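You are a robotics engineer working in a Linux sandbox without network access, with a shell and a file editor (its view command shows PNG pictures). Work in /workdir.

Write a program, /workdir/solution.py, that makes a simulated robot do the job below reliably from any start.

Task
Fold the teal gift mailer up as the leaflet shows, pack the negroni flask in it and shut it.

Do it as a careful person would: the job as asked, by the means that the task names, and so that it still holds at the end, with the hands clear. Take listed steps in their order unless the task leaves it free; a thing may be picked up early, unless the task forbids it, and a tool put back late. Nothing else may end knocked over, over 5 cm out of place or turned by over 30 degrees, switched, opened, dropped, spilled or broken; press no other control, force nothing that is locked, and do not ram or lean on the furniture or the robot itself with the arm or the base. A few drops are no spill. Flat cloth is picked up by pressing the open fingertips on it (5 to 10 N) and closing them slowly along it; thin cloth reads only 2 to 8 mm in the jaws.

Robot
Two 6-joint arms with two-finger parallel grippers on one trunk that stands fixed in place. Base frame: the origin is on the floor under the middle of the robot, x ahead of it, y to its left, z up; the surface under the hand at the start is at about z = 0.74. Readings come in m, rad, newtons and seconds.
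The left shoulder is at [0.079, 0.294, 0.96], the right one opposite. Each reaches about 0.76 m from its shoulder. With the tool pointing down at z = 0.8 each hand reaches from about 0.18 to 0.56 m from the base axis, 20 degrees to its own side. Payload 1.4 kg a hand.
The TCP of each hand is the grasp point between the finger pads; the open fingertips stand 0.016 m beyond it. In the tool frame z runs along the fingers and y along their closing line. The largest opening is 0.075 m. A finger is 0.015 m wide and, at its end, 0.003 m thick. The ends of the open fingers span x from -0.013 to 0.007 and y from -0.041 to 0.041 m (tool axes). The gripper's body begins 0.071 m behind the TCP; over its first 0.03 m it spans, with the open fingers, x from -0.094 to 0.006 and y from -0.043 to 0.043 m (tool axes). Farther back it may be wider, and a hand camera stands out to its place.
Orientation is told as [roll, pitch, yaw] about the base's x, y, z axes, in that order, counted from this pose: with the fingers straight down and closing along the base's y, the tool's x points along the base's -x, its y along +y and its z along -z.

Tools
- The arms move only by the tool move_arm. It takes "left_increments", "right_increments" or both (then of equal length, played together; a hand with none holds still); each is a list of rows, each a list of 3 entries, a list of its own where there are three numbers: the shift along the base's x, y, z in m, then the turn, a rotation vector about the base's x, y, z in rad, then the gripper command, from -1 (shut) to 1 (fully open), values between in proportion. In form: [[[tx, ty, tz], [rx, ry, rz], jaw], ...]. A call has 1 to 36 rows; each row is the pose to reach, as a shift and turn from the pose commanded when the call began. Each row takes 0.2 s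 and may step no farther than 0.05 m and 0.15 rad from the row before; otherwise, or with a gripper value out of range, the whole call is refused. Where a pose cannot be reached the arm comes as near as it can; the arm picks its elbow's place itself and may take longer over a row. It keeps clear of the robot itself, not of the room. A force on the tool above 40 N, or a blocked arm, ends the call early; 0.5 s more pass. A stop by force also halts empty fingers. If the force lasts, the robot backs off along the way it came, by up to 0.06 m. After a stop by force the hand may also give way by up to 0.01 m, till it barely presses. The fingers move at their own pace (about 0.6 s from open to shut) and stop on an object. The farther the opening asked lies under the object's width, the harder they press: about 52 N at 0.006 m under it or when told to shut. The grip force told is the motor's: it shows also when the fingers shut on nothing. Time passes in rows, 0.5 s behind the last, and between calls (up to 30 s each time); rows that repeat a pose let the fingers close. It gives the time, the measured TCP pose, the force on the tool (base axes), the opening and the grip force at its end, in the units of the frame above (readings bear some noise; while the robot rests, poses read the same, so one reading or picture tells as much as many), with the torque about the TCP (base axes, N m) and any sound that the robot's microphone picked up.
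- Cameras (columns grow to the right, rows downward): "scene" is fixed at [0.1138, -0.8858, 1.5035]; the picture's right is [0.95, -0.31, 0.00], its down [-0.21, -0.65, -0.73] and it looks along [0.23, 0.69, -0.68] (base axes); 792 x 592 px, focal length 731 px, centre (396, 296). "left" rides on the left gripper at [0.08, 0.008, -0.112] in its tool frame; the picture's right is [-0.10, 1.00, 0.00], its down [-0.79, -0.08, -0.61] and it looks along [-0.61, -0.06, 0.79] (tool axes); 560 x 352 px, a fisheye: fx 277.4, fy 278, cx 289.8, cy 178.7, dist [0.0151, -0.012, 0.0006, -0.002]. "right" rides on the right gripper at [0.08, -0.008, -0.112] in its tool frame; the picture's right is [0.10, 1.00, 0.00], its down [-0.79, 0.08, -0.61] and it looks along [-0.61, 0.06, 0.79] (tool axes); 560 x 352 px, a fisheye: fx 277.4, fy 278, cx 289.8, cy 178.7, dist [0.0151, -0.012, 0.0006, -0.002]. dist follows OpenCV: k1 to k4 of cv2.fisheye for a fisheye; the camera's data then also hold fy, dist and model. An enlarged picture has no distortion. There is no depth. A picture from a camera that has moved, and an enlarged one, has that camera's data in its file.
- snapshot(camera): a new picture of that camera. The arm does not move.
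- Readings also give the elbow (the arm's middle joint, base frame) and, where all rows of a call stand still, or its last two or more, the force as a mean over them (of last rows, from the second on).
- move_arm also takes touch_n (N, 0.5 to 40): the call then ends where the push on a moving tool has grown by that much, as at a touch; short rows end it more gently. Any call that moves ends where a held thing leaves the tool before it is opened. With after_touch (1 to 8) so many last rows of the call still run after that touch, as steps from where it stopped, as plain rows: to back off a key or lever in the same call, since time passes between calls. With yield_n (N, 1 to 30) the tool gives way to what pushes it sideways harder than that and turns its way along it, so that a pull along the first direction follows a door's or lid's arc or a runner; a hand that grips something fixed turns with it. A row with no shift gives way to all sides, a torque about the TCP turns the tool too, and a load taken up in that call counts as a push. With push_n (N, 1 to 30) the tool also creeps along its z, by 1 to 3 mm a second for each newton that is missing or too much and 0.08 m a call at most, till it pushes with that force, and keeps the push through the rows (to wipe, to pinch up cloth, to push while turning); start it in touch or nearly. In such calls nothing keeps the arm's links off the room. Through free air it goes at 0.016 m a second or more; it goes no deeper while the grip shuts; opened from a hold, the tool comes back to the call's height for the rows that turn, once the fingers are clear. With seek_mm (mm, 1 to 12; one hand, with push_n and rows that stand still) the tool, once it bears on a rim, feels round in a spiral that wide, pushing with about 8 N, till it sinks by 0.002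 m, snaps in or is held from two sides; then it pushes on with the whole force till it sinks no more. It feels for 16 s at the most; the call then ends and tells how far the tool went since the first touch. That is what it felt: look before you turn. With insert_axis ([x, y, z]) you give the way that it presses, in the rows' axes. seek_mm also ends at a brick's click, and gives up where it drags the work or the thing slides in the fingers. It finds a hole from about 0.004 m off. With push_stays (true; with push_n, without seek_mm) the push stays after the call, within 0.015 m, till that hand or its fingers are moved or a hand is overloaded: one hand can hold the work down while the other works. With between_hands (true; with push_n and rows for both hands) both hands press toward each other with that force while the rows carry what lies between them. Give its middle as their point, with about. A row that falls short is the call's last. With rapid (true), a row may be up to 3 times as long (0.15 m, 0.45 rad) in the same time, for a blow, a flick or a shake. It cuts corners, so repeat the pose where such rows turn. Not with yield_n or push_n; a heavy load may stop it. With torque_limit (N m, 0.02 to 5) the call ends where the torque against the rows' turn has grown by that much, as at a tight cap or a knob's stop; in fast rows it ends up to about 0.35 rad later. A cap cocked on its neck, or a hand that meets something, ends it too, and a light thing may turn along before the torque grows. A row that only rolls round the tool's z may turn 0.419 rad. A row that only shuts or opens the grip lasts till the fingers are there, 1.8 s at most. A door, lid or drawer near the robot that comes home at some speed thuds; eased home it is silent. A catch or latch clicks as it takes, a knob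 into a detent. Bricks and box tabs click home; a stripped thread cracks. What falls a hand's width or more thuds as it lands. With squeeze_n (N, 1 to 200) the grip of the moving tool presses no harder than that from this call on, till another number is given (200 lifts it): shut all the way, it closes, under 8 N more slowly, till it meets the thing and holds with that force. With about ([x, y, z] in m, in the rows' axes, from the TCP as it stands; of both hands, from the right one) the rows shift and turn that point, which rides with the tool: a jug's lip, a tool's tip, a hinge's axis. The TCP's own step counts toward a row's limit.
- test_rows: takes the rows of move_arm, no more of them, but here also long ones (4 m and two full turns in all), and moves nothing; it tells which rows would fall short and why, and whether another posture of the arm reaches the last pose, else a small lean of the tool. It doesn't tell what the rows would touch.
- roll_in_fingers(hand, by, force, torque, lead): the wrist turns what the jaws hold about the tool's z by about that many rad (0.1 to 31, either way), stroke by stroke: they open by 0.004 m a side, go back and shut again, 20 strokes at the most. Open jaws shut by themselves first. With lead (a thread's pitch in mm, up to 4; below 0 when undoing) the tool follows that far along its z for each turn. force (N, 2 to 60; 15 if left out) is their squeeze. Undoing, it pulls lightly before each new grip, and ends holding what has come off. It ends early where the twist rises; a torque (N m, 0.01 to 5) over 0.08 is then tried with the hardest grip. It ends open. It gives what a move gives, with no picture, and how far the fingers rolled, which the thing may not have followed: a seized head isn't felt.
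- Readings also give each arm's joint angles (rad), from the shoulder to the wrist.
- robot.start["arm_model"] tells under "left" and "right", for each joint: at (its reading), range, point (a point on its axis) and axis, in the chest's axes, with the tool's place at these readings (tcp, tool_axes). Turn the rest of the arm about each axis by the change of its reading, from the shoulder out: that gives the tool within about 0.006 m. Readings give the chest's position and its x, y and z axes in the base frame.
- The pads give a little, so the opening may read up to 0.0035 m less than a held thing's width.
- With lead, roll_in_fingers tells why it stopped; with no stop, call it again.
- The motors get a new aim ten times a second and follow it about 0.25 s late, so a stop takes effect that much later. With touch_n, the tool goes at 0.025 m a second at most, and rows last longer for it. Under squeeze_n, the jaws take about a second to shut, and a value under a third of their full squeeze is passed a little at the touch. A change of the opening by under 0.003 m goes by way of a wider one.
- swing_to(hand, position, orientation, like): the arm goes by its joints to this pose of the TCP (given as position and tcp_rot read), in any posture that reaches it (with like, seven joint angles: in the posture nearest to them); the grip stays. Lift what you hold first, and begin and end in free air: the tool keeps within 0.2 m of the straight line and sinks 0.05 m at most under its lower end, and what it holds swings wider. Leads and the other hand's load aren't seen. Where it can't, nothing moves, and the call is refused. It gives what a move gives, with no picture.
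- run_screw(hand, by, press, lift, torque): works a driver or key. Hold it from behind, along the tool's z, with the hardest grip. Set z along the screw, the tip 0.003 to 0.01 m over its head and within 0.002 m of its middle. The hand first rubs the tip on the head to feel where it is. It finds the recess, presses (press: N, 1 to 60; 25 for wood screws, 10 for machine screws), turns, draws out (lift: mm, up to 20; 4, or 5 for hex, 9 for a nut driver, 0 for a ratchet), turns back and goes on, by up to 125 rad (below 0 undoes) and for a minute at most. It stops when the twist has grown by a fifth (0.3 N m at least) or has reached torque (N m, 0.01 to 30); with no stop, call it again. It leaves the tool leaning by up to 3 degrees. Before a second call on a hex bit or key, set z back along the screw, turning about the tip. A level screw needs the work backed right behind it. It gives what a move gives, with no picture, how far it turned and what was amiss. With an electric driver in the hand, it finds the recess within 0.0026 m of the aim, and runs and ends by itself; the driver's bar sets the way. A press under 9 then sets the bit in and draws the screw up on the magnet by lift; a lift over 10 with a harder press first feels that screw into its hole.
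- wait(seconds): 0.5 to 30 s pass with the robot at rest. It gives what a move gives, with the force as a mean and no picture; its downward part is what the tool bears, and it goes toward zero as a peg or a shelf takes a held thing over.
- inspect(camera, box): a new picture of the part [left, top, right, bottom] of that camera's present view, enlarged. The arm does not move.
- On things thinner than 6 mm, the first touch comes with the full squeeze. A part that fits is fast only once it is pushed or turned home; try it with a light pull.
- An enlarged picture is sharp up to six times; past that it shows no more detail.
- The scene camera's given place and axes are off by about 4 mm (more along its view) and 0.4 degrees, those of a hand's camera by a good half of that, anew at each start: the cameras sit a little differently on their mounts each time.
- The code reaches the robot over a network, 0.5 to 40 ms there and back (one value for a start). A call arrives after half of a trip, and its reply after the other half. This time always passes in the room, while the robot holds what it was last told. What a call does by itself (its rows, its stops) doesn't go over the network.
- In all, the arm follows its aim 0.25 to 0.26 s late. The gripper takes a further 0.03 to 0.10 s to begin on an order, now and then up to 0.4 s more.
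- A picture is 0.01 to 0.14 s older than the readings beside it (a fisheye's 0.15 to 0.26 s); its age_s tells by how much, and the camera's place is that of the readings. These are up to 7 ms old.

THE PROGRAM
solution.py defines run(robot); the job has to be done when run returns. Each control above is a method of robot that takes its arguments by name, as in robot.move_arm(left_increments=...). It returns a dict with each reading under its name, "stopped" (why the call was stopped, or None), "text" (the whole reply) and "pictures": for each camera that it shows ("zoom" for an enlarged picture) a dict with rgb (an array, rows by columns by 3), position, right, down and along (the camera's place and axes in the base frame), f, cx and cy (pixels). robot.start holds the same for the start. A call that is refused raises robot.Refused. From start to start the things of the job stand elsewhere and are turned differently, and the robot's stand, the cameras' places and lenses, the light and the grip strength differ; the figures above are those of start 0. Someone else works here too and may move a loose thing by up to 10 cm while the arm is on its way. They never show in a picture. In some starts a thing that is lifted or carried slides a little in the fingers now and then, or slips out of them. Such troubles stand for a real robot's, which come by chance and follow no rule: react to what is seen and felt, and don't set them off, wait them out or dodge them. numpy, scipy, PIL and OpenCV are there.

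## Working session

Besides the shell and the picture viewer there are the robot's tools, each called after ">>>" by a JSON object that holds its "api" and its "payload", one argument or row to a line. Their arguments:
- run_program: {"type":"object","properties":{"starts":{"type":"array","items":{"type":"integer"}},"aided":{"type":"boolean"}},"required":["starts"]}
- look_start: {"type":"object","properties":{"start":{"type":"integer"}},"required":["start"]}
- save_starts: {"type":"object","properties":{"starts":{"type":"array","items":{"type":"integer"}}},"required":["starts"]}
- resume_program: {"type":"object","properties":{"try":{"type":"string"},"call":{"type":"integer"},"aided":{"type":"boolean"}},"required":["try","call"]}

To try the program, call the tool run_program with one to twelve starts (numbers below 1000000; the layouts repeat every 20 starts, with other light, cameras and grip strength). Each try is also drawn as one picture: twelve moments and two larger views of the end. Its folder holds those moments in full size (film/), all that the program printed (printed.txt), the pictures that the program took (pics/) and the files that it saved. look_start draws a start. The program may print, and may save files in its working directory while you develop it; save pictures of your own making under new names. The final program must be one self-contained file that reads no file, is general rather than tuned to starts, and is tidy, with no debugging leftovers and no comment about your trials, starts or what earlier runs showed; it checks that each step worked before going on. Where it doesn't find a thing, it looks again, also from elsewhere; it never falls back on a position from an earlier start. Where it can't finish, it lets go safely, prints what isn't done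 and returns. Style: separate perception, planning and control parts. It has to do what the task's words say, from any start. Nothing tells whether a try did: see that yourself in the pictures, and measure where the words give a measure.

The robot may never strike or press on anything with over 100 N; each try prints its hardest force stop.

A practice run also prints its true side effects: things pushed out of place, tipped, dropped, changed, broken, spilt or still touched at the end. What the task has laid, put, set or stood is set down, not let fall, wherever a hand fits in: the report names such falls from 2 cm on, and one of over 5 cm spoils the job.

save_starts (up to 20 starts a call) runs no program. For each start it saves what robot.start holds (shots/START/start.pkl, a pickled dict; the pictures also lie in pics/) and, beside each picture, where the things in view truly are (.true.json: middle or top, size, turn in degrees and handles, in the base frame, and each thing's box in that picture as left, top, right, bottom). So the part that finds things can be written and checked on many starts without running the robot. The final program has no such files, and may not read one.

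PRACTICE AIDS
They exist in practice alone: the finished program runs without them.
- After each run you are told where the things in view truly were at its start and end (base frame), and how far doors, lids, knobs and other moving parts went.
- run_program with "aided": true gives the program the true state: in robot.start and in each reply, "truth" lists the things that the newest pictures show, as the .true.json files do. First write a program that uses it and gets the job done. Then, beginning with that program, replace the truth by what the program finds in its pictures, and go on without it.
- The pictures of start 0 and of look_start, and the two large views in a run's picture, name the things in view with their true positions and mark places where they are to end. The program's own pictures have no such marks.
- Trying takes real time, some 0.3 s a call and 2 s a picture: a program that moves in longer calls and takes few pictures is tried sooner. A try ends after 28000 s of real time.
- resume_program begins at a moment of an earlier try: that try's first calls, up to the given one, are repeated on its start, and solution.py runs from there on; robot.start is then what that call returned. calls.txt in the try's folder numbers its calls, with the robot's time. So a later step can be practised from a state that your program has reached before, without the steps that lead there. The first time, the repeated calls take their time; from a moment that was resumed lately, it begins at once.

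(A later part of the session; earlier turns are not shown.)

```bash
cd /workdir && ls src && wc -l src/[0-9]*.py && cat build.sh && cat src/z.py && cat src/true.py
```

```text
10_geom.py
20_arm.py
30_card.py
40_see.py
45_find.py
50_plan.py
60_ctl.py
70_job.py
base0.py
card0.py
dev.py
e1.py
e2.py
e3.py
e4.py
e5.py
e6.py
e7.py
p.py
q.py
true.py
x.py
z.py
   84 src/10_geom.py
  168 src/20_arm.py
  121 src/30_card.py
  157 src/40_see.py
  274 src/45_find.py
  422 src/50_plan.py
  211 src/60_ctl.py
  598 src/70_job.py
 2035 total
#!/bin/bash
# build.sh [-s run call] files...
cd /workdir; S=""
if [ "$1" = -s ]; then S=$(ls runs/$2*/state_$3.pkl); echo $S; shift 3; fi
cat src/[0-9]*.py src/dev.py "$@" > solution.py
[ -n "$S" ] && python3 -c "import base64,zlib;print('STATE=%r'%base64.b64encode(zlib.compress(open('$S','rb').read())).decode())" >> solution.py
python3 -m py_compile solution.py
STATE=None;STOP=99;TRUE=False;SAVE=True
import gzip
def dump(name,obj):
    if SAVE: pickle.dump(obj,open(name,'wb'))
def pack_s(s): return (dict({k:v for k,v in s.view.picture.items() if k!='rgb'}),cv2.imencode('.png',np.uint8(s.view.rgb))[1].tobytes(),s.view.side,inv(s.to_camera),[(v.tip(),v.read_opening) for v in J.servos.values()])
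def pl(p): return '(%.0f,%.0f,%.1f)'%(p[0]/MM,p[1]/MM,p[2]/DEG)
def where(): return '>'.join(f.name for f in traceback.extract_stack() if f.filename==where.__code__.co_filename and f.name not in('run','where','play','_play','path','follow','fold','action','go','_find','_fail','__init__'))
def hooks():
    play0,find0,solve0,flask0=Motion.play,MailerFit.find,Calibration.solve,find_flask
    def _play(s,rows,**k):
        try: play0(s,rows,**k)
        finally:
            B=J.mailer.frame;x=''
            for d in rows:
                v=s.servos[d];m=lambda p:','.join('%.0f'%a for a in p)
                x+=f" {NAME[d][0]}[{m((inv(B)@v.tip())[:3,3]/MM*[1,d,1])}] e[{m(B[:3,:3].T@v.miss()/MM*[1,d,1])}] F[{m(s.reply[NAME[d]+'_wrist_force'])}] o{v.read_opening/MM:.1f}"
            ch={k:v for k,v in D.fresh.items() if abs(v-D.shown.get(k,0))>1.9};D.shown.update(ch)
            t=D.things.get('teal gift mailer')
            D.p(D.n,where().split('>',1)[-1],x,*(['|',ff(ch),pl(D.place()),'tilt%d'%t['tilt']*(t['tilt']>1)] if t else []))
    def _find(s,guesses,doubtful):
        t=time.time();m,a=find0(s,guesses,doubtful);tr=(D.place(),dict(D.folds)) if 'teal gift mailer' in D.things else None
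        dump(f'fit_{D.n:03d}.pkl',([pack_s(x) for x in s.sights],[(g.place,g.folds) for g in guesses],list(doubtful),tr))
        D.p('##',D.n,'fit',pl(m.place),ff({k:v for k,v in m.folds.items() if abs(v)>3}),'a=%.2f %.0fs'%(a,time.time()-t))
        if tr:
            D.p('##   true',pl(m.place-tr[0]),ff({k:v for k,v in tr[1].items() if abs(v-m.folds[k])>3}))
            if TRUE:
                if max(map(abs,tr[1].values()))<3: J.G=m.frame@inv(on_table(tr[0]))
                F=J.G@on_table(tr[0]);p=np.r_[F[:2,3],np.arctan2(F[1,0],F[0,0])]
                return Mailer(m.place if (np.abs(m.place-p)<(.0025,.0025,.025)).all() else p,tr[1]),1
        return m,a
    def _solve(s):
        n=solve0(s);D.p('## cal',n,np.round(s.scores).astype(int),pl(s.places[-1]));return n
    def _flask(sight,*a):
        f=flask0(sight,*a);dump(f'flask_{D.n:03d}_{sight.view.side}.pkl',(pack_s(sight),a))
        D.p('## flask',sight.view.side,None if f is None else pl([*f[:2,3],np.arctan2(f[1,0],f[0,0])]));return f
    def _fail(s,*a): Exception.__init__(s,*a);D.p('## FAIL',D.n,where(),*a)
    Motion.play,MailerFit.find,Calibration.solve,Failed.__init__=_play,_find,_solve,_fail;globals()['find_flask']=_flask
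def run(robot):
    global D,J
    D=Dev(robot,5000);D.shown={};k=0
    if STATE: J,k=load_state(D,STATE)
    else: J=Job(D)
    hooks();steps=J.steps()
    for i in range(k,min(STOP,len(steps))):
        D.p('#### step',i,steps[i][0],'t=%.0f real=%.0f'%(D.t,time.time()-D.t0))
        try: steps[i][1](*steps[i][2])
        except Exception as e:
            D.p('#### STOPPED',i,steps[i][0],e if isinstance(e,Failed) else traceback.format_exc());D.snapshot(camera='scene');return
        save_state(D,(J,i+1))
    D.p('#### DONE t=%.0f real=%.0f'%(D.t,time.time()-D.t0))
TRUE=True
```

```bash
cd /workdir && cat src/70_job.py
```

```text
class Job:
    """The steps of the leaflet, each looked at afterwards and repeated if it did not take."""

    TRIES = 4
    SET_TIME = 4

    def __init__(self, robot):
        self.robot = robot
        self.arms = {s: ArmModel(robot.start, s) for s in SIDES}
        self.motion = Motion(robot, self.arms)
        self.servos = self.motion.servos
        self.calibration = Calibration(self.arms, robot.start["pictures"]["scene"])
        self.mailer, self.flask, self.table = Mailer(FLAT_PLACE), None, None
        self.site, self.packed = np.zeros(3), False

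    def steps(self):
        return ([("find the blank", self.meet_blank, ()), ("move the flask aside", self.park_flask, ()),
                 ("pull the blank into reach", self.bring_blank, ()), ("measure the arms", self.calibrate, ()),
                 ("raise the front wall", self.raise_wall, ("front",)),
                 ("crease the front wall", self.crease_front, ()),
                 ("raise the back wall", self.raise_wall, ("back",))]
                + [(f"fold the {NAME[s]} ears in", self.fold_ears, (s,)) for s in SIDES]
                + [(f"roll the {NAME[s]} wall over", self.roll_side, (s,)) for s in SIDES]
                + [("pack the flask", self.pack_flask, ())]
                + [(f"fold the lid's {NAME[s]} wing", self.fold_wing, (s,)) for s in (RIGHT, LEFT)]
                + [("fold the tuck flap", self.fold_flap, ()), ("shut the lid", self.shut_lid, ())])

    # ---- moves in the mailer's frame ----

    def placed(self, ways):
        return {s: [goal.moved(self.mailer.frame) for goal in aims] for s, aims in ways.items()}

    def go(self, ways, *speeds, **options):
        self.motion.path(self.placed(ways), *speeds, **options)

    def travel(self, ways):
        self.go(ways, 0.13, 0.7)

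    def push(self, ways, most=10):
        self.motion.follow(self.placed(ways), most)

    def swing(self, goals):
        self.motion.swing({s: goal.moved(self.mailer.frame) for s, goal in goals.items()})

    def off_by(self, side, goal):
        """How far (mm) the fingertips are from an aim, in its own terms."""
        return ((inv(self.mailer.frame) @ self.servos[side].tip()) - goal.tip)[:3, 3] * (1, side, 1) / MM

    def lift(self, side, height=85):
        now = self.servos[side].aim()
        self.motion.path({side: [Aim(shift(0, 0, z * MM) @ now.tip, now.opening) for z in (6, height)]}, 0.12)

    def hold(self, side, newtons, pull=0):
        """Press down on what lies under the fingertips, pulling it toward the robot."""
        self.motion.feel_down([side])
        self.motion.bear({side: self.mailer.frame[:3, :3] @ (-pull, 0, -newtons)})

    def check_pinch(self, side):
        if not 0.001 < self.servos[side].read_opening < 0.0045:
            raise Failed("the fingers missed the card")

    def let_set(self):
        self.robot.wait(seconds=self.SET_TIME)

    def retreat(self):
        """Let go, and draw each hand back along its fingers and up."""
        for side, servo in self.servos.items():
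            servo.relax()
            tip, opening = servo.tip(), min(max(servo.read_opening + 0.012, servo.opening), FULL_OPENING)
            back = tip @ shift(0, 0, -0.05)
            way = [tip, back, shift(0, 0, max(0, TABLE_Z + 0.1 - back[2, 3])) @ back]
            try:
                self.motion.path({side: [Aim(spot, opening) for spot in way]}, squeeze_n=200)
            except Failed:
                self.motion.path({side: [Aim(spot, opening) for spot in (tip, shift(0, 0, 0.03) @ tip)]})

    # ---- looking ----

    def sight(self, view):
        hands = [part for s, servo in self.servos.items()
                 for name, part in hand_solids(servo.tip(), servo.read_opening).items()
                 if s != view.side or name not in ("camera", "bracket", "motor")]
        return Sight(view, self.calibration.camera(view), hands)

    def look(self, *sides):
        return [self.sight(view) for view in self.motion.look(*sides)]

    def survey(self, guesses=(), doubtful=(), sides=SIDES):
        """Look at the mailer and take over its place and its folds."""
        guesses = [self.mailer, *guesses]
        for rise in (0, 0.025, 0.05):
            self.swing({s: lookout(s, self.packed).moved(shift(0, 0, rise)) for s in sides})
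            sights = self.look(*sides)
            if rise and self.mailer.folds["back"] < 20:
                place = find_blank(sights)
                guesses += [] if place is None else [Mailer(place, self.mailer.folds)]
            mailer, agreement = MailerFit(sights).find(guesses, doubtful)
            if agreement > 0.6:
                self.mailer = mailer
                return sights
            doubtful = CREASES
        raise Failed("the mailer cannot be made out")

    def fold(self, action, wanted, least, doubtful=None, sprung=()):
        """Do an action until the creases stand at the least angles.

        It should give the wanted angles; sprung lists others that it may leave.
        """
        for _ in range(self.TRIES):
            before = self.mailer
            try:
                action()
            except Failed:
                self.retreat()
            self.survey([*map(self.mailer.folded, (wanted, *sprung)), before], doubtful or list(wanted))
            if all(self.mailer.folds[crease] >= angle for crease, angle in least.items()):
                return
        raise Failed("the card does not stay folded")

    # ---- getting ready ----

    def sight_blank(self, sights):
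        """Hand the views of the flat blank to the calibration."""
        for sight in sights:
            if not self.calibration.add(sight.view):
                place = find_blank([sight])
                if place is not None:
                    self.calibration.add(sight.view, place)

    def meet_blank(self):
        sights = [self.sight(self.motion.view(s, self.robot.start)) for s in (0, *SIDES)]
        for y in (0.0, -0.1, 0.1, None):
            place = find_blank(sights)
            if place is not None:
                break
            if y is None:
                raise Failed("no flat blank is in sight")
            self.mailer = Mailer((FLAT_PLACE[0], y, 0))
            self.swing({s: lookout(s).moved(shift(0, 0, 0.06)) for s in SIDES})
            sights = self.look(0, *SIDES)
        self.calibration.new_place(place)
        self.sight_blank(sights)
        self.calibration.solve()
        self.mailer = Mailer((np.clip(place[0] + 0.03, 0.33, 0.39), np.clip(place[1], -0.08, 0.08), 0))
        for key in ((0, 100, 130, (0, -5, 10)), (-10, 105, 90, (60, -10, 20))):
            self.swing({s: aim(s, *key, 75) for s in SIDES})
            sights += self.look(*SIDES)
            self.sight_blank(sights[-2:])
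            self.calibration.solve()
        self.mailer = Mailer(self.calibration.places[-1])
        self.seek_flask(sights)
        self.table = Table([sight.from_camera(self.calibration.camera(sight.view))
                            for sight in sights if sight.view.side], self.mailer, self.flask)

    def bring_blank(self):
        for _ in range(self.TRIES + 1):
            middle = on_table((max(self.mailer.place[0], 0.37), max(self.mailer.place[1], -0.05), 0))
            self.motion.swing({s: lookout(s).moved(middle) for s in SIDES})
            sights = self.look(*SIDES)
            place = find_blank(sights)
            if place is None:
                place = find_blank(sights + self.look(0))
            if place is None:
                raise Failed("the blank is out of sight")
            self.mailer = Mailer(MailerFit(sights).find([Mailer(place)], ())[0].place)
            if (np.abs(self.mailer.place - FLAT_PLACE - self.site) < (0.012, 0.018, 5 * DEG)).all():
                return
            try:
                self.drag_blank()
            except Failed:
                self.retreat()
        raise Failed("the blank does not follow the fingers")

    def drag_blank(self):
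        """Slide the blank along under two fingertips."""
        start = self.mailer.place
        most = np.array([0.1, 0.25, 0.9])
        end = start + np.clip(wrap(FLAT_PLACE + self.site - start), -most, most)
        touches, frames = plan_drag(start, end)
        self.swing({s: touches[s].moved(shift(0, 0, 0.035)) for s in SIDES})
        self.go({s: [touches[s]] for s in SIDES})
        self.motion.feel_down(SIDES)
        self.motion.bear({s: (0, 0, -9) for s in SIDES})
        for before, frame in zip(frames, frames[1:]):
            ways = {}
            for s, servo in self.servos.items():
                tip = frame @ touches[s].tip
                way = (tip - before @ touches[s].tip)[:3, 3]
                tip[2, 3] = servo.tip()[2, 3]
                ways[s] = [Aim(tip, 0, 4.5 * way / (np.linalg.norm(way) + 0.002) + (0, 0, -9))]
            self.motion.path(ways)
        self.motion.bear({s: (0, 0, -3) for s in SIDES})
        self.motion.path({s: [Aim(shift(0, 0, z) @ self.servos[s].tip()) for z in (0.008, 0.05)] for s in SIDES})
        self.mailer = Mailer(end)

    def calibrate(self):
        for _ in range(self.TRIES):
            self.calibration.new_place(self.mailer.place)
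            self.sight_blank(self.look(0, *SIDES))
            for left, right in zip(calibration_aims(LEFT), calibration_aims(RIGHT)):
                self.swing({LEFT: left, RIGHT: right})
                self.sight_blank(self.look(*SIDES))
            agreeing = self.calibration.solve()
            self.survey()
            if agreeing >= 11:
                return
        raise Failed("the views of the blank disagree")

    # ---- the flask ----

    @staticmethod
    def spot_flask(sights):
        return next((flask for flask in map(find_flask, sights) if flask is not None), None)

    def seek_flask(self, sights):
        """Look over the table until the flask is found; the views are added to the sights."""
        for x, y, yaw in ((0.4, 0.28, 0), (0.48, 0.15, -10), (0.3, 0.3, -20), (0.36, 0.15, 30)):
            self.motion.swing({LEFT: aim(LEFT, 0, 0, 215, (yaw, -20, 0), 75).moved(on_table((x, y, 0))),
                               RIGHT: lookout(RIGHT, True).moved(on_table(FLAT_PLACE * (1, -1, 0)))})
            sights += self.look(0, LEFT)
            self.flask = self.spot_flask(sights[::-1])
            if self.flask is not None:
                return
        raise Failed("the flask is out of sight")

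    def coax_flask(self):
        """Slide the flask into reach under a fingertip."""
        over, way = plan_coaxing(self.arms[LEFT], self.flask)
        self.motion.swing({LEFT: over.moved(shift(0, 0, 0.04))})
        self.motion.path({LEFT: [over]})
        self.motion.feel_down([LEFT])
        self.motion.bear({LEFT: (0, 0, -6)})
        pull = 3 * way / np.linalg.norm(way) + (0, 0, -6)
        self.motion.path({LEFT: [Aim(shift(*way) @ self.servos[LEFT].tip(), 0, pull)]}, 0.04)
        self.servos[LEFT].relax()
        self.lift(LEFT, 40)
        self.flask = shift(*way) @ self.flask

    def holds_flask(self):
        return self.servos[LEFT].opening == 0 and abs(self.servos[LEFT].read_opening - FLASK_WIDTH) < 0.006

    def take_flask(self, plan):
        """Look at the flask from above it until it is where it was thought to be, then grip it."""
        for _ in range(2 * self.TRIES):
            if self.flask is None:
                self.seek_flask([])
            planned = plan(self.flask)
            if planned is None:
                self.coax_flask()
                continue
            thought = self.flask @ planned[0]
            self.motion.swing({LEFT: flask_hover(thought)})
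            self.flask = self.spot_flask(self.look(LEFT))
            planned = None if self.flask is None else plan(self.flask)
            if planned is not None:
                moved = gap(self.flask @ planned[0], thought)
                if np.linalg.norm(moved[:3]) < 0.02 and np.linalg.norm(moved[3:]) < 0.4:
                    break
        else:
            raise Failed("the flask cannot be gripped")
        take, self.flask = self.flask @ planned[0], None
        self.motion.path({LEFT: [Aim(shift(0, 0, 0.035) @ take, FULL_OPENING)]}, 0.12)
        self.motion.follow({LEFT: [Aim(shift(0, 0, 0.01) @ take, FULL_OPENING)]}, 4)
        if self.servos[LEFT].miss()[2] > 0.006:
            raise Failed("a finger met the flask")
        self.motion.path({LEFT: [Aim(take, FULL_OPENING), Aim(take)]}, 0.04, squeeze_n=200)
        if not self.holds_flask():
            raise Failed("the fingers missed the flask")
        return planned

    def set_flask_down(self, opening):
        self.motion.feel_down([LEFT], 0.004, 6, carrying=True)
        self.servos[LEFT].relax()
        end = shift(0, 0, 0.001) @ self.servos[LEFT].tip()
        self.motion.path({LEFT: [Aim(shift(0, 0, z) @ end, opening) for z in (0, 0, 0.04)]})
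        return end

    def park_flask(self):
        self.site, spots = plan_site(self.table, self.arms[LEFT].points[0])
        enough = min(flask_room(spots[-1], self.site, self.table), 0.022) - 0.012
        for _ in range(self.TRIES + 1):
            if self.flask is not None and flask_room(self.flask, self.site, self.table) > enough:
                return
            try:
                _, way = self.take_flask(lambda flask: plan_parking(self.arms[LEFT], flask, spots))
                self.motion.path({LEFT: way}, 0.1, carrying=True)
                self.motion.path({LEFT: [flask_hover(self.set_flask_down(FULL_OPENING))]}, 0.12)
                self.flask = self.spot_flask(self.look(LEFT))
            except Failed:
                self.retreat()
        raise Failed("the flask stays in the way")

    def flask_inside(self, sights):
        floor = self.mailer.frame @ shift(0, 0, THICK)
        for sight in sights:
            flask = find_flask(sight, floor, (0.075, 0.11))
            if flask is not None:
                ends = apply(inv(floor) @ flask, [(FLASK_FOOT, 0, 0), (FLASK_CAP, 0, 0)])
                return (np.abs(ends[:, :2]) < (0.04, 0.09)).all()
        return False

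    def pack_flask(self):
        self.carry(LID_PLACE, 90)
        for _ in range(self.TRIES):
            self.swing({s: aside(s) for s in SIDES})
            try:
                self.lay_flask_in(*self.take_flask(lambda flask: plan_packing(self.arms[LEFT], flask, self.mailer)))
                inside = self.flask_inside(self.look(LEFT))
                self.travel({LEFT: [aim(LEFT, -70, 110, 125, (60, -10, 10), 75)]})
            except Failed:
                inside = False
                self.retreat()
            self.packed = self.flask_inside(self.survey()) or inside
            if self.packed:
                return
        raise Failed("the flask is not in the mailer")

    def lay_flask_in(self, grip, way):
        """Carry the flask low to the mailer, see that it still sits right in the fingers, and set it in."""
        self.motion.path({LEFT: way[:2]}, 0.1, carrying=True)
        ground = self.servos[LEFT].tip() @ inv(grip)
        held = find_flask(self.look(LEFT)[0], ground, (0.13, 0.06))
        if held is None or not self.holds_flask() or abs((inv(ground) @ held)[0, 3]) > 0.014:
            self.set_flask_down(FULL_OPENING)
            raise Failed("the flask has slid in the fingers")
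        self.motion.path({LEFT: way[2:]}, 0.13, carrying=True)
        self.set_flask_down(0.066)
        self.travel({LEFT: [aim(LEFT, -8, 0, 80, (90, -7, 5), 66), aim(LEFT, -16, 30, 100, (90, -7, 0), 75)]})

    # ---- the tray ----

    def carry(self, place, angle):
        """Move the mailer by its front wall, and leave that wall at an angle."""
        for _ in range(self.TRIES):
            now, before = np.clip(self.mailer.folds["front"], 65, 90), self.mailer
            try:
                self.swing({LEFT: front_grip(now, 85, 36), RIGHT: aside(RIGHT)})
                self.go({LEFT: [front_grip(now, 24, opening) for opening in (36, 0, 0)]}, 0.1)
                self.check_pinch(LEFT)
                self.mailer = Mailer(place + self.site, {**before.folds, "front": angle})
                self.go({LEFT: [front_grip(angle, *key) for key in ((24, 0, 1.5), (24, 0), (24, 30), (85, 30))]})
            except Failed:
                self.retreat()
            self.survey([before], ["front"])
            if self.lies_at(place):
                return
        raise Failed("the mailer cannot be moved")

    def lies_at(self, place):
        return (np.abs(self.mailer.place - place - self.site) < (0.012, 0.018, 7 * DEG)).all()

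    def pry(self, side, at, top):
        """Push a pad on the end of a flat panel and lever it up; gives the table's felt height."""
        for _ in range(3):
            self.go({side: [at(0, 10, 25), at(0, 4, 5), at(0, 3, -4)]})
            table = self.off_by(side, at(0, 3, 0))[2]
            self.go({side: [at(0, -4, table - 1, 6)] + [at(0, -4, table - 1.5, 12)] * 2}, 0.04)
            self.go({side: [at(angle, -4, table, 12) for angle in (1, 2, *np.linspace(0, top, 5)[1:])]}, 0.04)
            if self.off_by(side, at(top, -4, table))[1] > -6:
                return table
            self.go({side: [at(top, 6, table + 2), at(top - 4, 16, table)]}, 0.06)
        raise Failed("the card's edge slips off the pad")

    def raise_wall(self, wall):
        ear = (wall + " ear", LEFT)

        def action():
            stroke, at = WallStroke(wall, self.mailer, WALL_PLACE + self.site), pry_ear(wall)
            self.travel({LEFT: [at(0, 10, 45)], RIGHT: over_floor(RIGHT, *stroke.HOLD[wall])})
            self.hold(RIGHT, 19)
            if self.mailer.folds[ear] < 9:
                table = self.pry(LEFT, at, 38)
                self.robot.wait(seconds=1.5)
                self.go({LEFT: [at(38, 6, table + 2), at(34, 16, table)]}, 0.06)
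            self.go({LEFT: [under_ear(wall, 64, 14), under_ear(wall, 58, 4)]}, 0.06)
            self.go({LEFT: stroke.fork()}, 0.04)
            self.go({LEFT: [stroke.clamp()] * 2})
            self.check_pinch(LEFT)
            self.lift(RIGHT, 75)
            self.swing({RIGHT: aside(RIGHT)})
            self.go({LEFT: stroke.rise()}, 0.05, 0.5)
            self.let_set()
            self.go({LEFT: stroke.ease()}, 0.05, 0.5)
            self.mailer = Mailer(stroke.place, self.mailer.folds)
            self.travel({LEFT: [aim(LEFT, TOWARD[wall] * 30 - 20, 205, 110, (0, -5, 25), 26)]})

        self.fold(action, {wall: 65 if wall == "front" else 78}, {wall: 50 if wall == "front" else 66}, [wall, ear])

    def crease_front(self):
        """Bend the front wall far over, so that it stays upright."""
        def action():
            if not self.lies_at(WALL_PLACE):
                self.carry(WALL_PLACE, 72)
            self.travel({LEFT: [aim(LEFT, -70, 120, 95, (90, -15, 30))],
                         RIGHT: over_floor(RIGHT, 38, -5, (90, 12, 35))})
            self.hold(RIGHT, 15, 4)
            self.travel({LEFT: [aim(LEFT, -92, 30, 65, (90, -20, 35)), front_push(52, 44, 4)]})
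            self.push({LEFT: [front_push(angle) for angle in (78, 100, 120, 140, 156, 160)]}, 14)
            self.let_set()
            self.go({LEFT: [front_push(angle, 42, 5) for angle in (135, 115, 95, 75)]
                     + [aim(LEFT, -75, 110, 95, (90, -15, 30))]})
            self.lift(RIGHT)

        self.fold(action, {"front": 88}, {"front": 83}, ["front"] + [("front ear", s) for s in SIDES])

    def fold_ears(self, side):
        ears = {wall: (wall + " ear", side) for wall in ("back", "front")}

        def action():
            self.carry(EAR_PLACE[side], 78)
            self.go({-side: over_floor(-side, -39, 47, (90, 0, 31))}, 0.1)
            self.hold(-side, 15)
            for wall, ear in ears.items():
                if self.mailer.folds[ear] < 58:
                    come, around, leave = ear_ways(side, wall)
                    self.travel({side: come})
                    self.push({side: around})
                    self.let_set()
                    self.travel({side: leave})
            self.lift(-side)

        self.fold(action, dict.fromkeys(ears.values(), 73), dict.fromkeys(ears.values(), 58))

    def roll_side(self, side):
        """Raise a side wall and roll it over the ears. Until one is done, the back wall needs a prop."""
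        outer, top, inner = (("outer", side), ("top", side), ("inner", side))
        loose = self.mailer.folds["outer", -side] < 80

        def action():
            self.carry(ROLL_PLACE[side], 90)
            if self.mailer.folds[outer] > 8:
                self.survey(doubtful=[top, inner])
            self.travel({side: [aim(side, -25, 200, 110, (0, -16, 15), 30)],
                         -side: over_floor(-side, -15, 40, (0, -23, 6))})
            self.hold(-side, 17)
            folds = self.mailer.folds
            if folds[top] + folds[inner] > 65:
                approach, raising, rolling = reroll_ways(side, folds[outer], folds[top] + folds[inner])
            else:
                approach, raising, rolling = roll_ways(side)
                if folds[outer] < 30:
                    self.raise_side(side)
                    approach = approach[-1:]
            self.go({side: approach})
            if loose:
                self.lift(-side)
                self.go({-side: [back_prop(-side, 77, *key) for key in ((40, 45), (40,), (0,), (0,))]}, 0.1)
                self.check_pinch(-side)
                self.go({-side: [back_prop(-side, 79, 0).pressing(8)]})
            self.push({side: raising})
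            if loose:
                self.go({-side: [back_prop(-side, angle, 0).pressing(8) for angle in (86, 94)]})
            self.push({side: rolling}, 12)
            self.lock_side(side)
            if loose:
                self.go({-side: [back_prop(-side, 95, 40), back_prop(-side, 95, 40, 60)]}, 0.1)
            else:
                self.lift(-side)
            self.seat_side(side)

        square = dict.fromkeys(("front", "back", ("front ear", side), ("back ear", side), outer), 89)
        self.fold(action, {**square, top: 86, inner: 93}, {outer: 80}, ["back", "front", outer],
                  [{outer: 50, top: 42, inner: 62}, {outer: 45, top: 26, inner: 6}])

    def raise_side(self, side):
        top, inner, at = ("top", side), ("inner", side), pry_side(side)
        for _ in range(3):
            if self.mailer.folds[top] + self.mailer.folds[inner] > 14:
                break
            self.travel({side: [at(0, 10, 40)]})
            table = self.pry(side, at, 40)
            self.go({side: [at(bend, -4, table, newtons) for bend, newtons in ((52, 8), (64, 6), (74, 4))]}, 0.04)
            self.robot.wait(seconds=2)
            self.go({side: [at(60, -4, 0), at(45, -2, 0), at(35, 20, 0)]})
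            self.survey([self.mailer.folded({top: 15, inner: 15})], [top], [side])
        else:
            raise Failed("the side wall stays flat")
        self.travel({side: [aim(side, -18, 230, 50, (0, -20, 40))]})
        self.go({side: [roll_push(side, 0, 8, 66, 45)]})
        self.push({side: [roll_push(side, *key) for key in (
            (0, 11, 38, 45), (8, 24, 37, 45), (25, 36, 37, 42), (50, 42, 37, 35), (70, 48, 37, 28),
            (86, 50, 37, 20))]})
        self.let_set()
        self.go({side: [roll_push(side, 65, 35, 37, 30)]})

    def lock_side(self, side):
        """Pinch inner and outer wall together, and wipe down them until the tabs click."""
        self.push({side: [roll_pinch(side, 20, 32), roll_pinch(side, 10, 38)]}, 6)
        self.motion.clicks = 0
        for openings in ((26, 14, 0, 0), (14, 0, 0), (14, 0, 0)):
            self.go({side: [roll_pinch(side, 10, opening) for opening in openings]}, 0.03)
            if self.servos[side].read_opening < 0.0105:
                break
        for squeeze in (8, 11, 13):
            self.go({side: [roll_pinch(side, 10, 0)] * 5}, squeeze_n=squeeze)
            self.go({side: [roll_pinch(side, z, 0).pressing(share * squeeze)
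                            for z, share in ((8, 1), (6, 1.75), (5, 2), (5, 2))]}, 0.01)
            if self.motion.clicks:
                break
            self.go({side: [roll_pinch(side, z, 13) for z in (6, 6, 6, 10)]}, 0.02, squeeze_n=200)
            self.go({side: [roll_pinch(side, 10, 0)] * 2})
        self.go({side: [roll_pinch(side, 4, 0).pressing(10)] * 5}, squeeze_n=4)
        self.go({side: [aim(side, u, 89.8, z, (0, -22, 0), opening)
                        for u, z, opening in ((-18, 6, 16), (-18, 9, 60), (-35, 90, 60))]}, squeeze_n=200)

    def seat_side(self, side):
        if self.motion.clicks:
            above, near, on = (aim(side, -18, 88, z, (0, -22, 5)) for z in (85, 60, 57))
            self.go({side: [above, near] + [on.pressing(10)] * 8 + [above]})

    # ---- the lid ----

    def fold_wing(self, side):
        """Pinch a wing and bend it so far that it stays square to the lid."""
        def action():
            if not self.lies_at(LID_PLACE):
                self.carry(LID_PLACE, 90)
            start = np.clip(self.mailer.folds["wing", side], 0, 85)
            self.travel({side: [aim(side, -25, 150, 170, (90, -8, 35), 60), wing_pinch(side, start, 60, 20, 20)],
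                         -side: [aim(-side, -55, 135, 80, (15, -12, 35)), wing_stop(-side, 112, 40)]})
            self.go({side: [wing_pinch(side, start, opening) for opening in (60, 0, 0)],
                     -side: [wing_stop(-side)]}, 0.1)
            self.check_pinch(side)
            angles, place = np.linspace(start, 150, 11)[1:], LID_PLACE + self.site
            self.go(wing_turn(side, self.mailer, place, zip(angles, np.linspace(0, 1.3, 10).clip(0, 1))))
            self.let_set()
            self.go(wing_turn(side, self.mailer, place, ((140, 0.5), (130, 0), (108, 0), (90, 0))))
            self.go({side: [wing_pinch(side, 90, 30), wing_pinch(side, 90, 30, 0, 50)],
                     -side: [wing_stop(-side), aim(-side, -55, 135, 80, (15, -12, 35))]})
            self.travel({side: [aim(side, -55, 130, 175, (0, -22, 10), 30)]})

        self.fold(action, {("wing", side): 87}, {("wing", side): 81})

    def fold_flap(self):
        def action():
            if not self.lies_at(LID_PLACE):
                self.carry(LID_PLACE, 90)
            start = np.clip(self.mailer.folds["flap"], 0, 60)
            self.travel({LEFT: [aim(LEFT, -30, 120, 215, (60, -12, 25), 60), flap_pinch(start, start - 1, 60, off=40)],
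                         RIGHT: [aside(RIGHT)]})
            self.go({LEFT: [flap_pinch(start, start - 3, *key) for key in ((60,), (0,), (0, 10))]}, 0.1)
            self.check_pinch(LEFT)
            self.go({LEFT: [flap_pinch(angle, angle - 3, 0, 11) for angle in np.linspace(start, 70, 5)[1:]]})
            for angle, opening in ((85, 12), (105, 16), (128, 20)):
                self.go({LEFT: [flap_pinch(angle, 64, opening, 8, before=4)]})
            self.let_set()
            self.go({LEFT: [flap_pinch(100, 66, 24, before=8, lid=0), flap_pinch(70, 66, 34, lid=0),
                            flap_pinch(70, 58, 34, off=40, lid=0)]})
            self.travel({LEFT: [aim(LEFT, -55, 110, 200, (60, -25, 25), 34)]})

        self.fold(action, {"flap": 58}, {"flap": 46})

    def shut_lid(self):
        """Lower the lid, squeeze the flap in behind the front wall and press the lid home."""
        def action():
            if not self.lies_at(LID_PLACE) and self.mailer.folds["lid"] < 10:
                self.carry(LID_PLACE, 90)
            start, flap = min(self.mailer.folds["lid"] - 6, 40), self.mailer.folds["flap"]
            wall = [aim(RIGHT, -5, v, z, (0, 0, 33)) for v, z in ((135, 100), (100, 80), (89, 68))]
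            self.travel({LEFT: [aim(LEFT, -40, 100, 230, (70, -15, 30), 72), lid_push(start, -60, 0, 75, 14),
                                lid_push(start, 16, -5, 75, 10)], RIGHT: wall})
            self.hold(RIGHT, 19)
            try:
                self.push({LEFT: [lid_push(*key) for key in ((5, 17, -8), (20, 17, -12), (35, 19, -16), (47, 24, -18))
                                  if key[0] > start]}, 6)
                self.go({LEFT: [lid_corner(47, flap)]})
                self.push({LEFT: [lid_corner(*key) for key in (
                    (47, 75), (47, 95), (47, 110), (48, 116), (50, 116), (53, 116), (58, 116), (63, 114),
                    (69, 111), (75, 107, 28), (79, 100, 21))]}, 7)
                self.push({LEFT: [lid_push(82, 25, 28, 46), lid_push(85, 22, 14, 60), lid_push(88, 22, 10),
                                  lid_push(90, 22, 10).pressing(10)]}, 7)
            except Failed:
                self.servos[LEFT].relax()
                self.lift(LEFT, 125)
                raise
            self.let_set()
            self.go({LEFT: [lid_push(90, 22, 10, off=10), lid_push(90, 22, 10, off=90)]})
            self.lift(RIGHT, 60)

        self.fold(action, {"back": 91, "lid": 91, "flap": 88}, {"lid": 85, "flap": 80})


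def run(robot):
    job = Job(robot)
    steps = job.steps()
    for index, (_, step, arguments) in enumerate(steps):
        try:
            step(*arguments)
        except (Failed, robot.Refused) as trouble:
            print(f"Stopped: {trouble}. Not done: {'; '.join(name for name, _, _ in steps[index:])}.")
            try:
                job.retreat()
            except (Failed, robot.Refused):
                print("The hands could not be drawn back.")
            return
    print("The mailer is folded, packed and shut.")
```

```bash
cd /workdir && ./build.sh src/z.py
```

```text
(no output)
```

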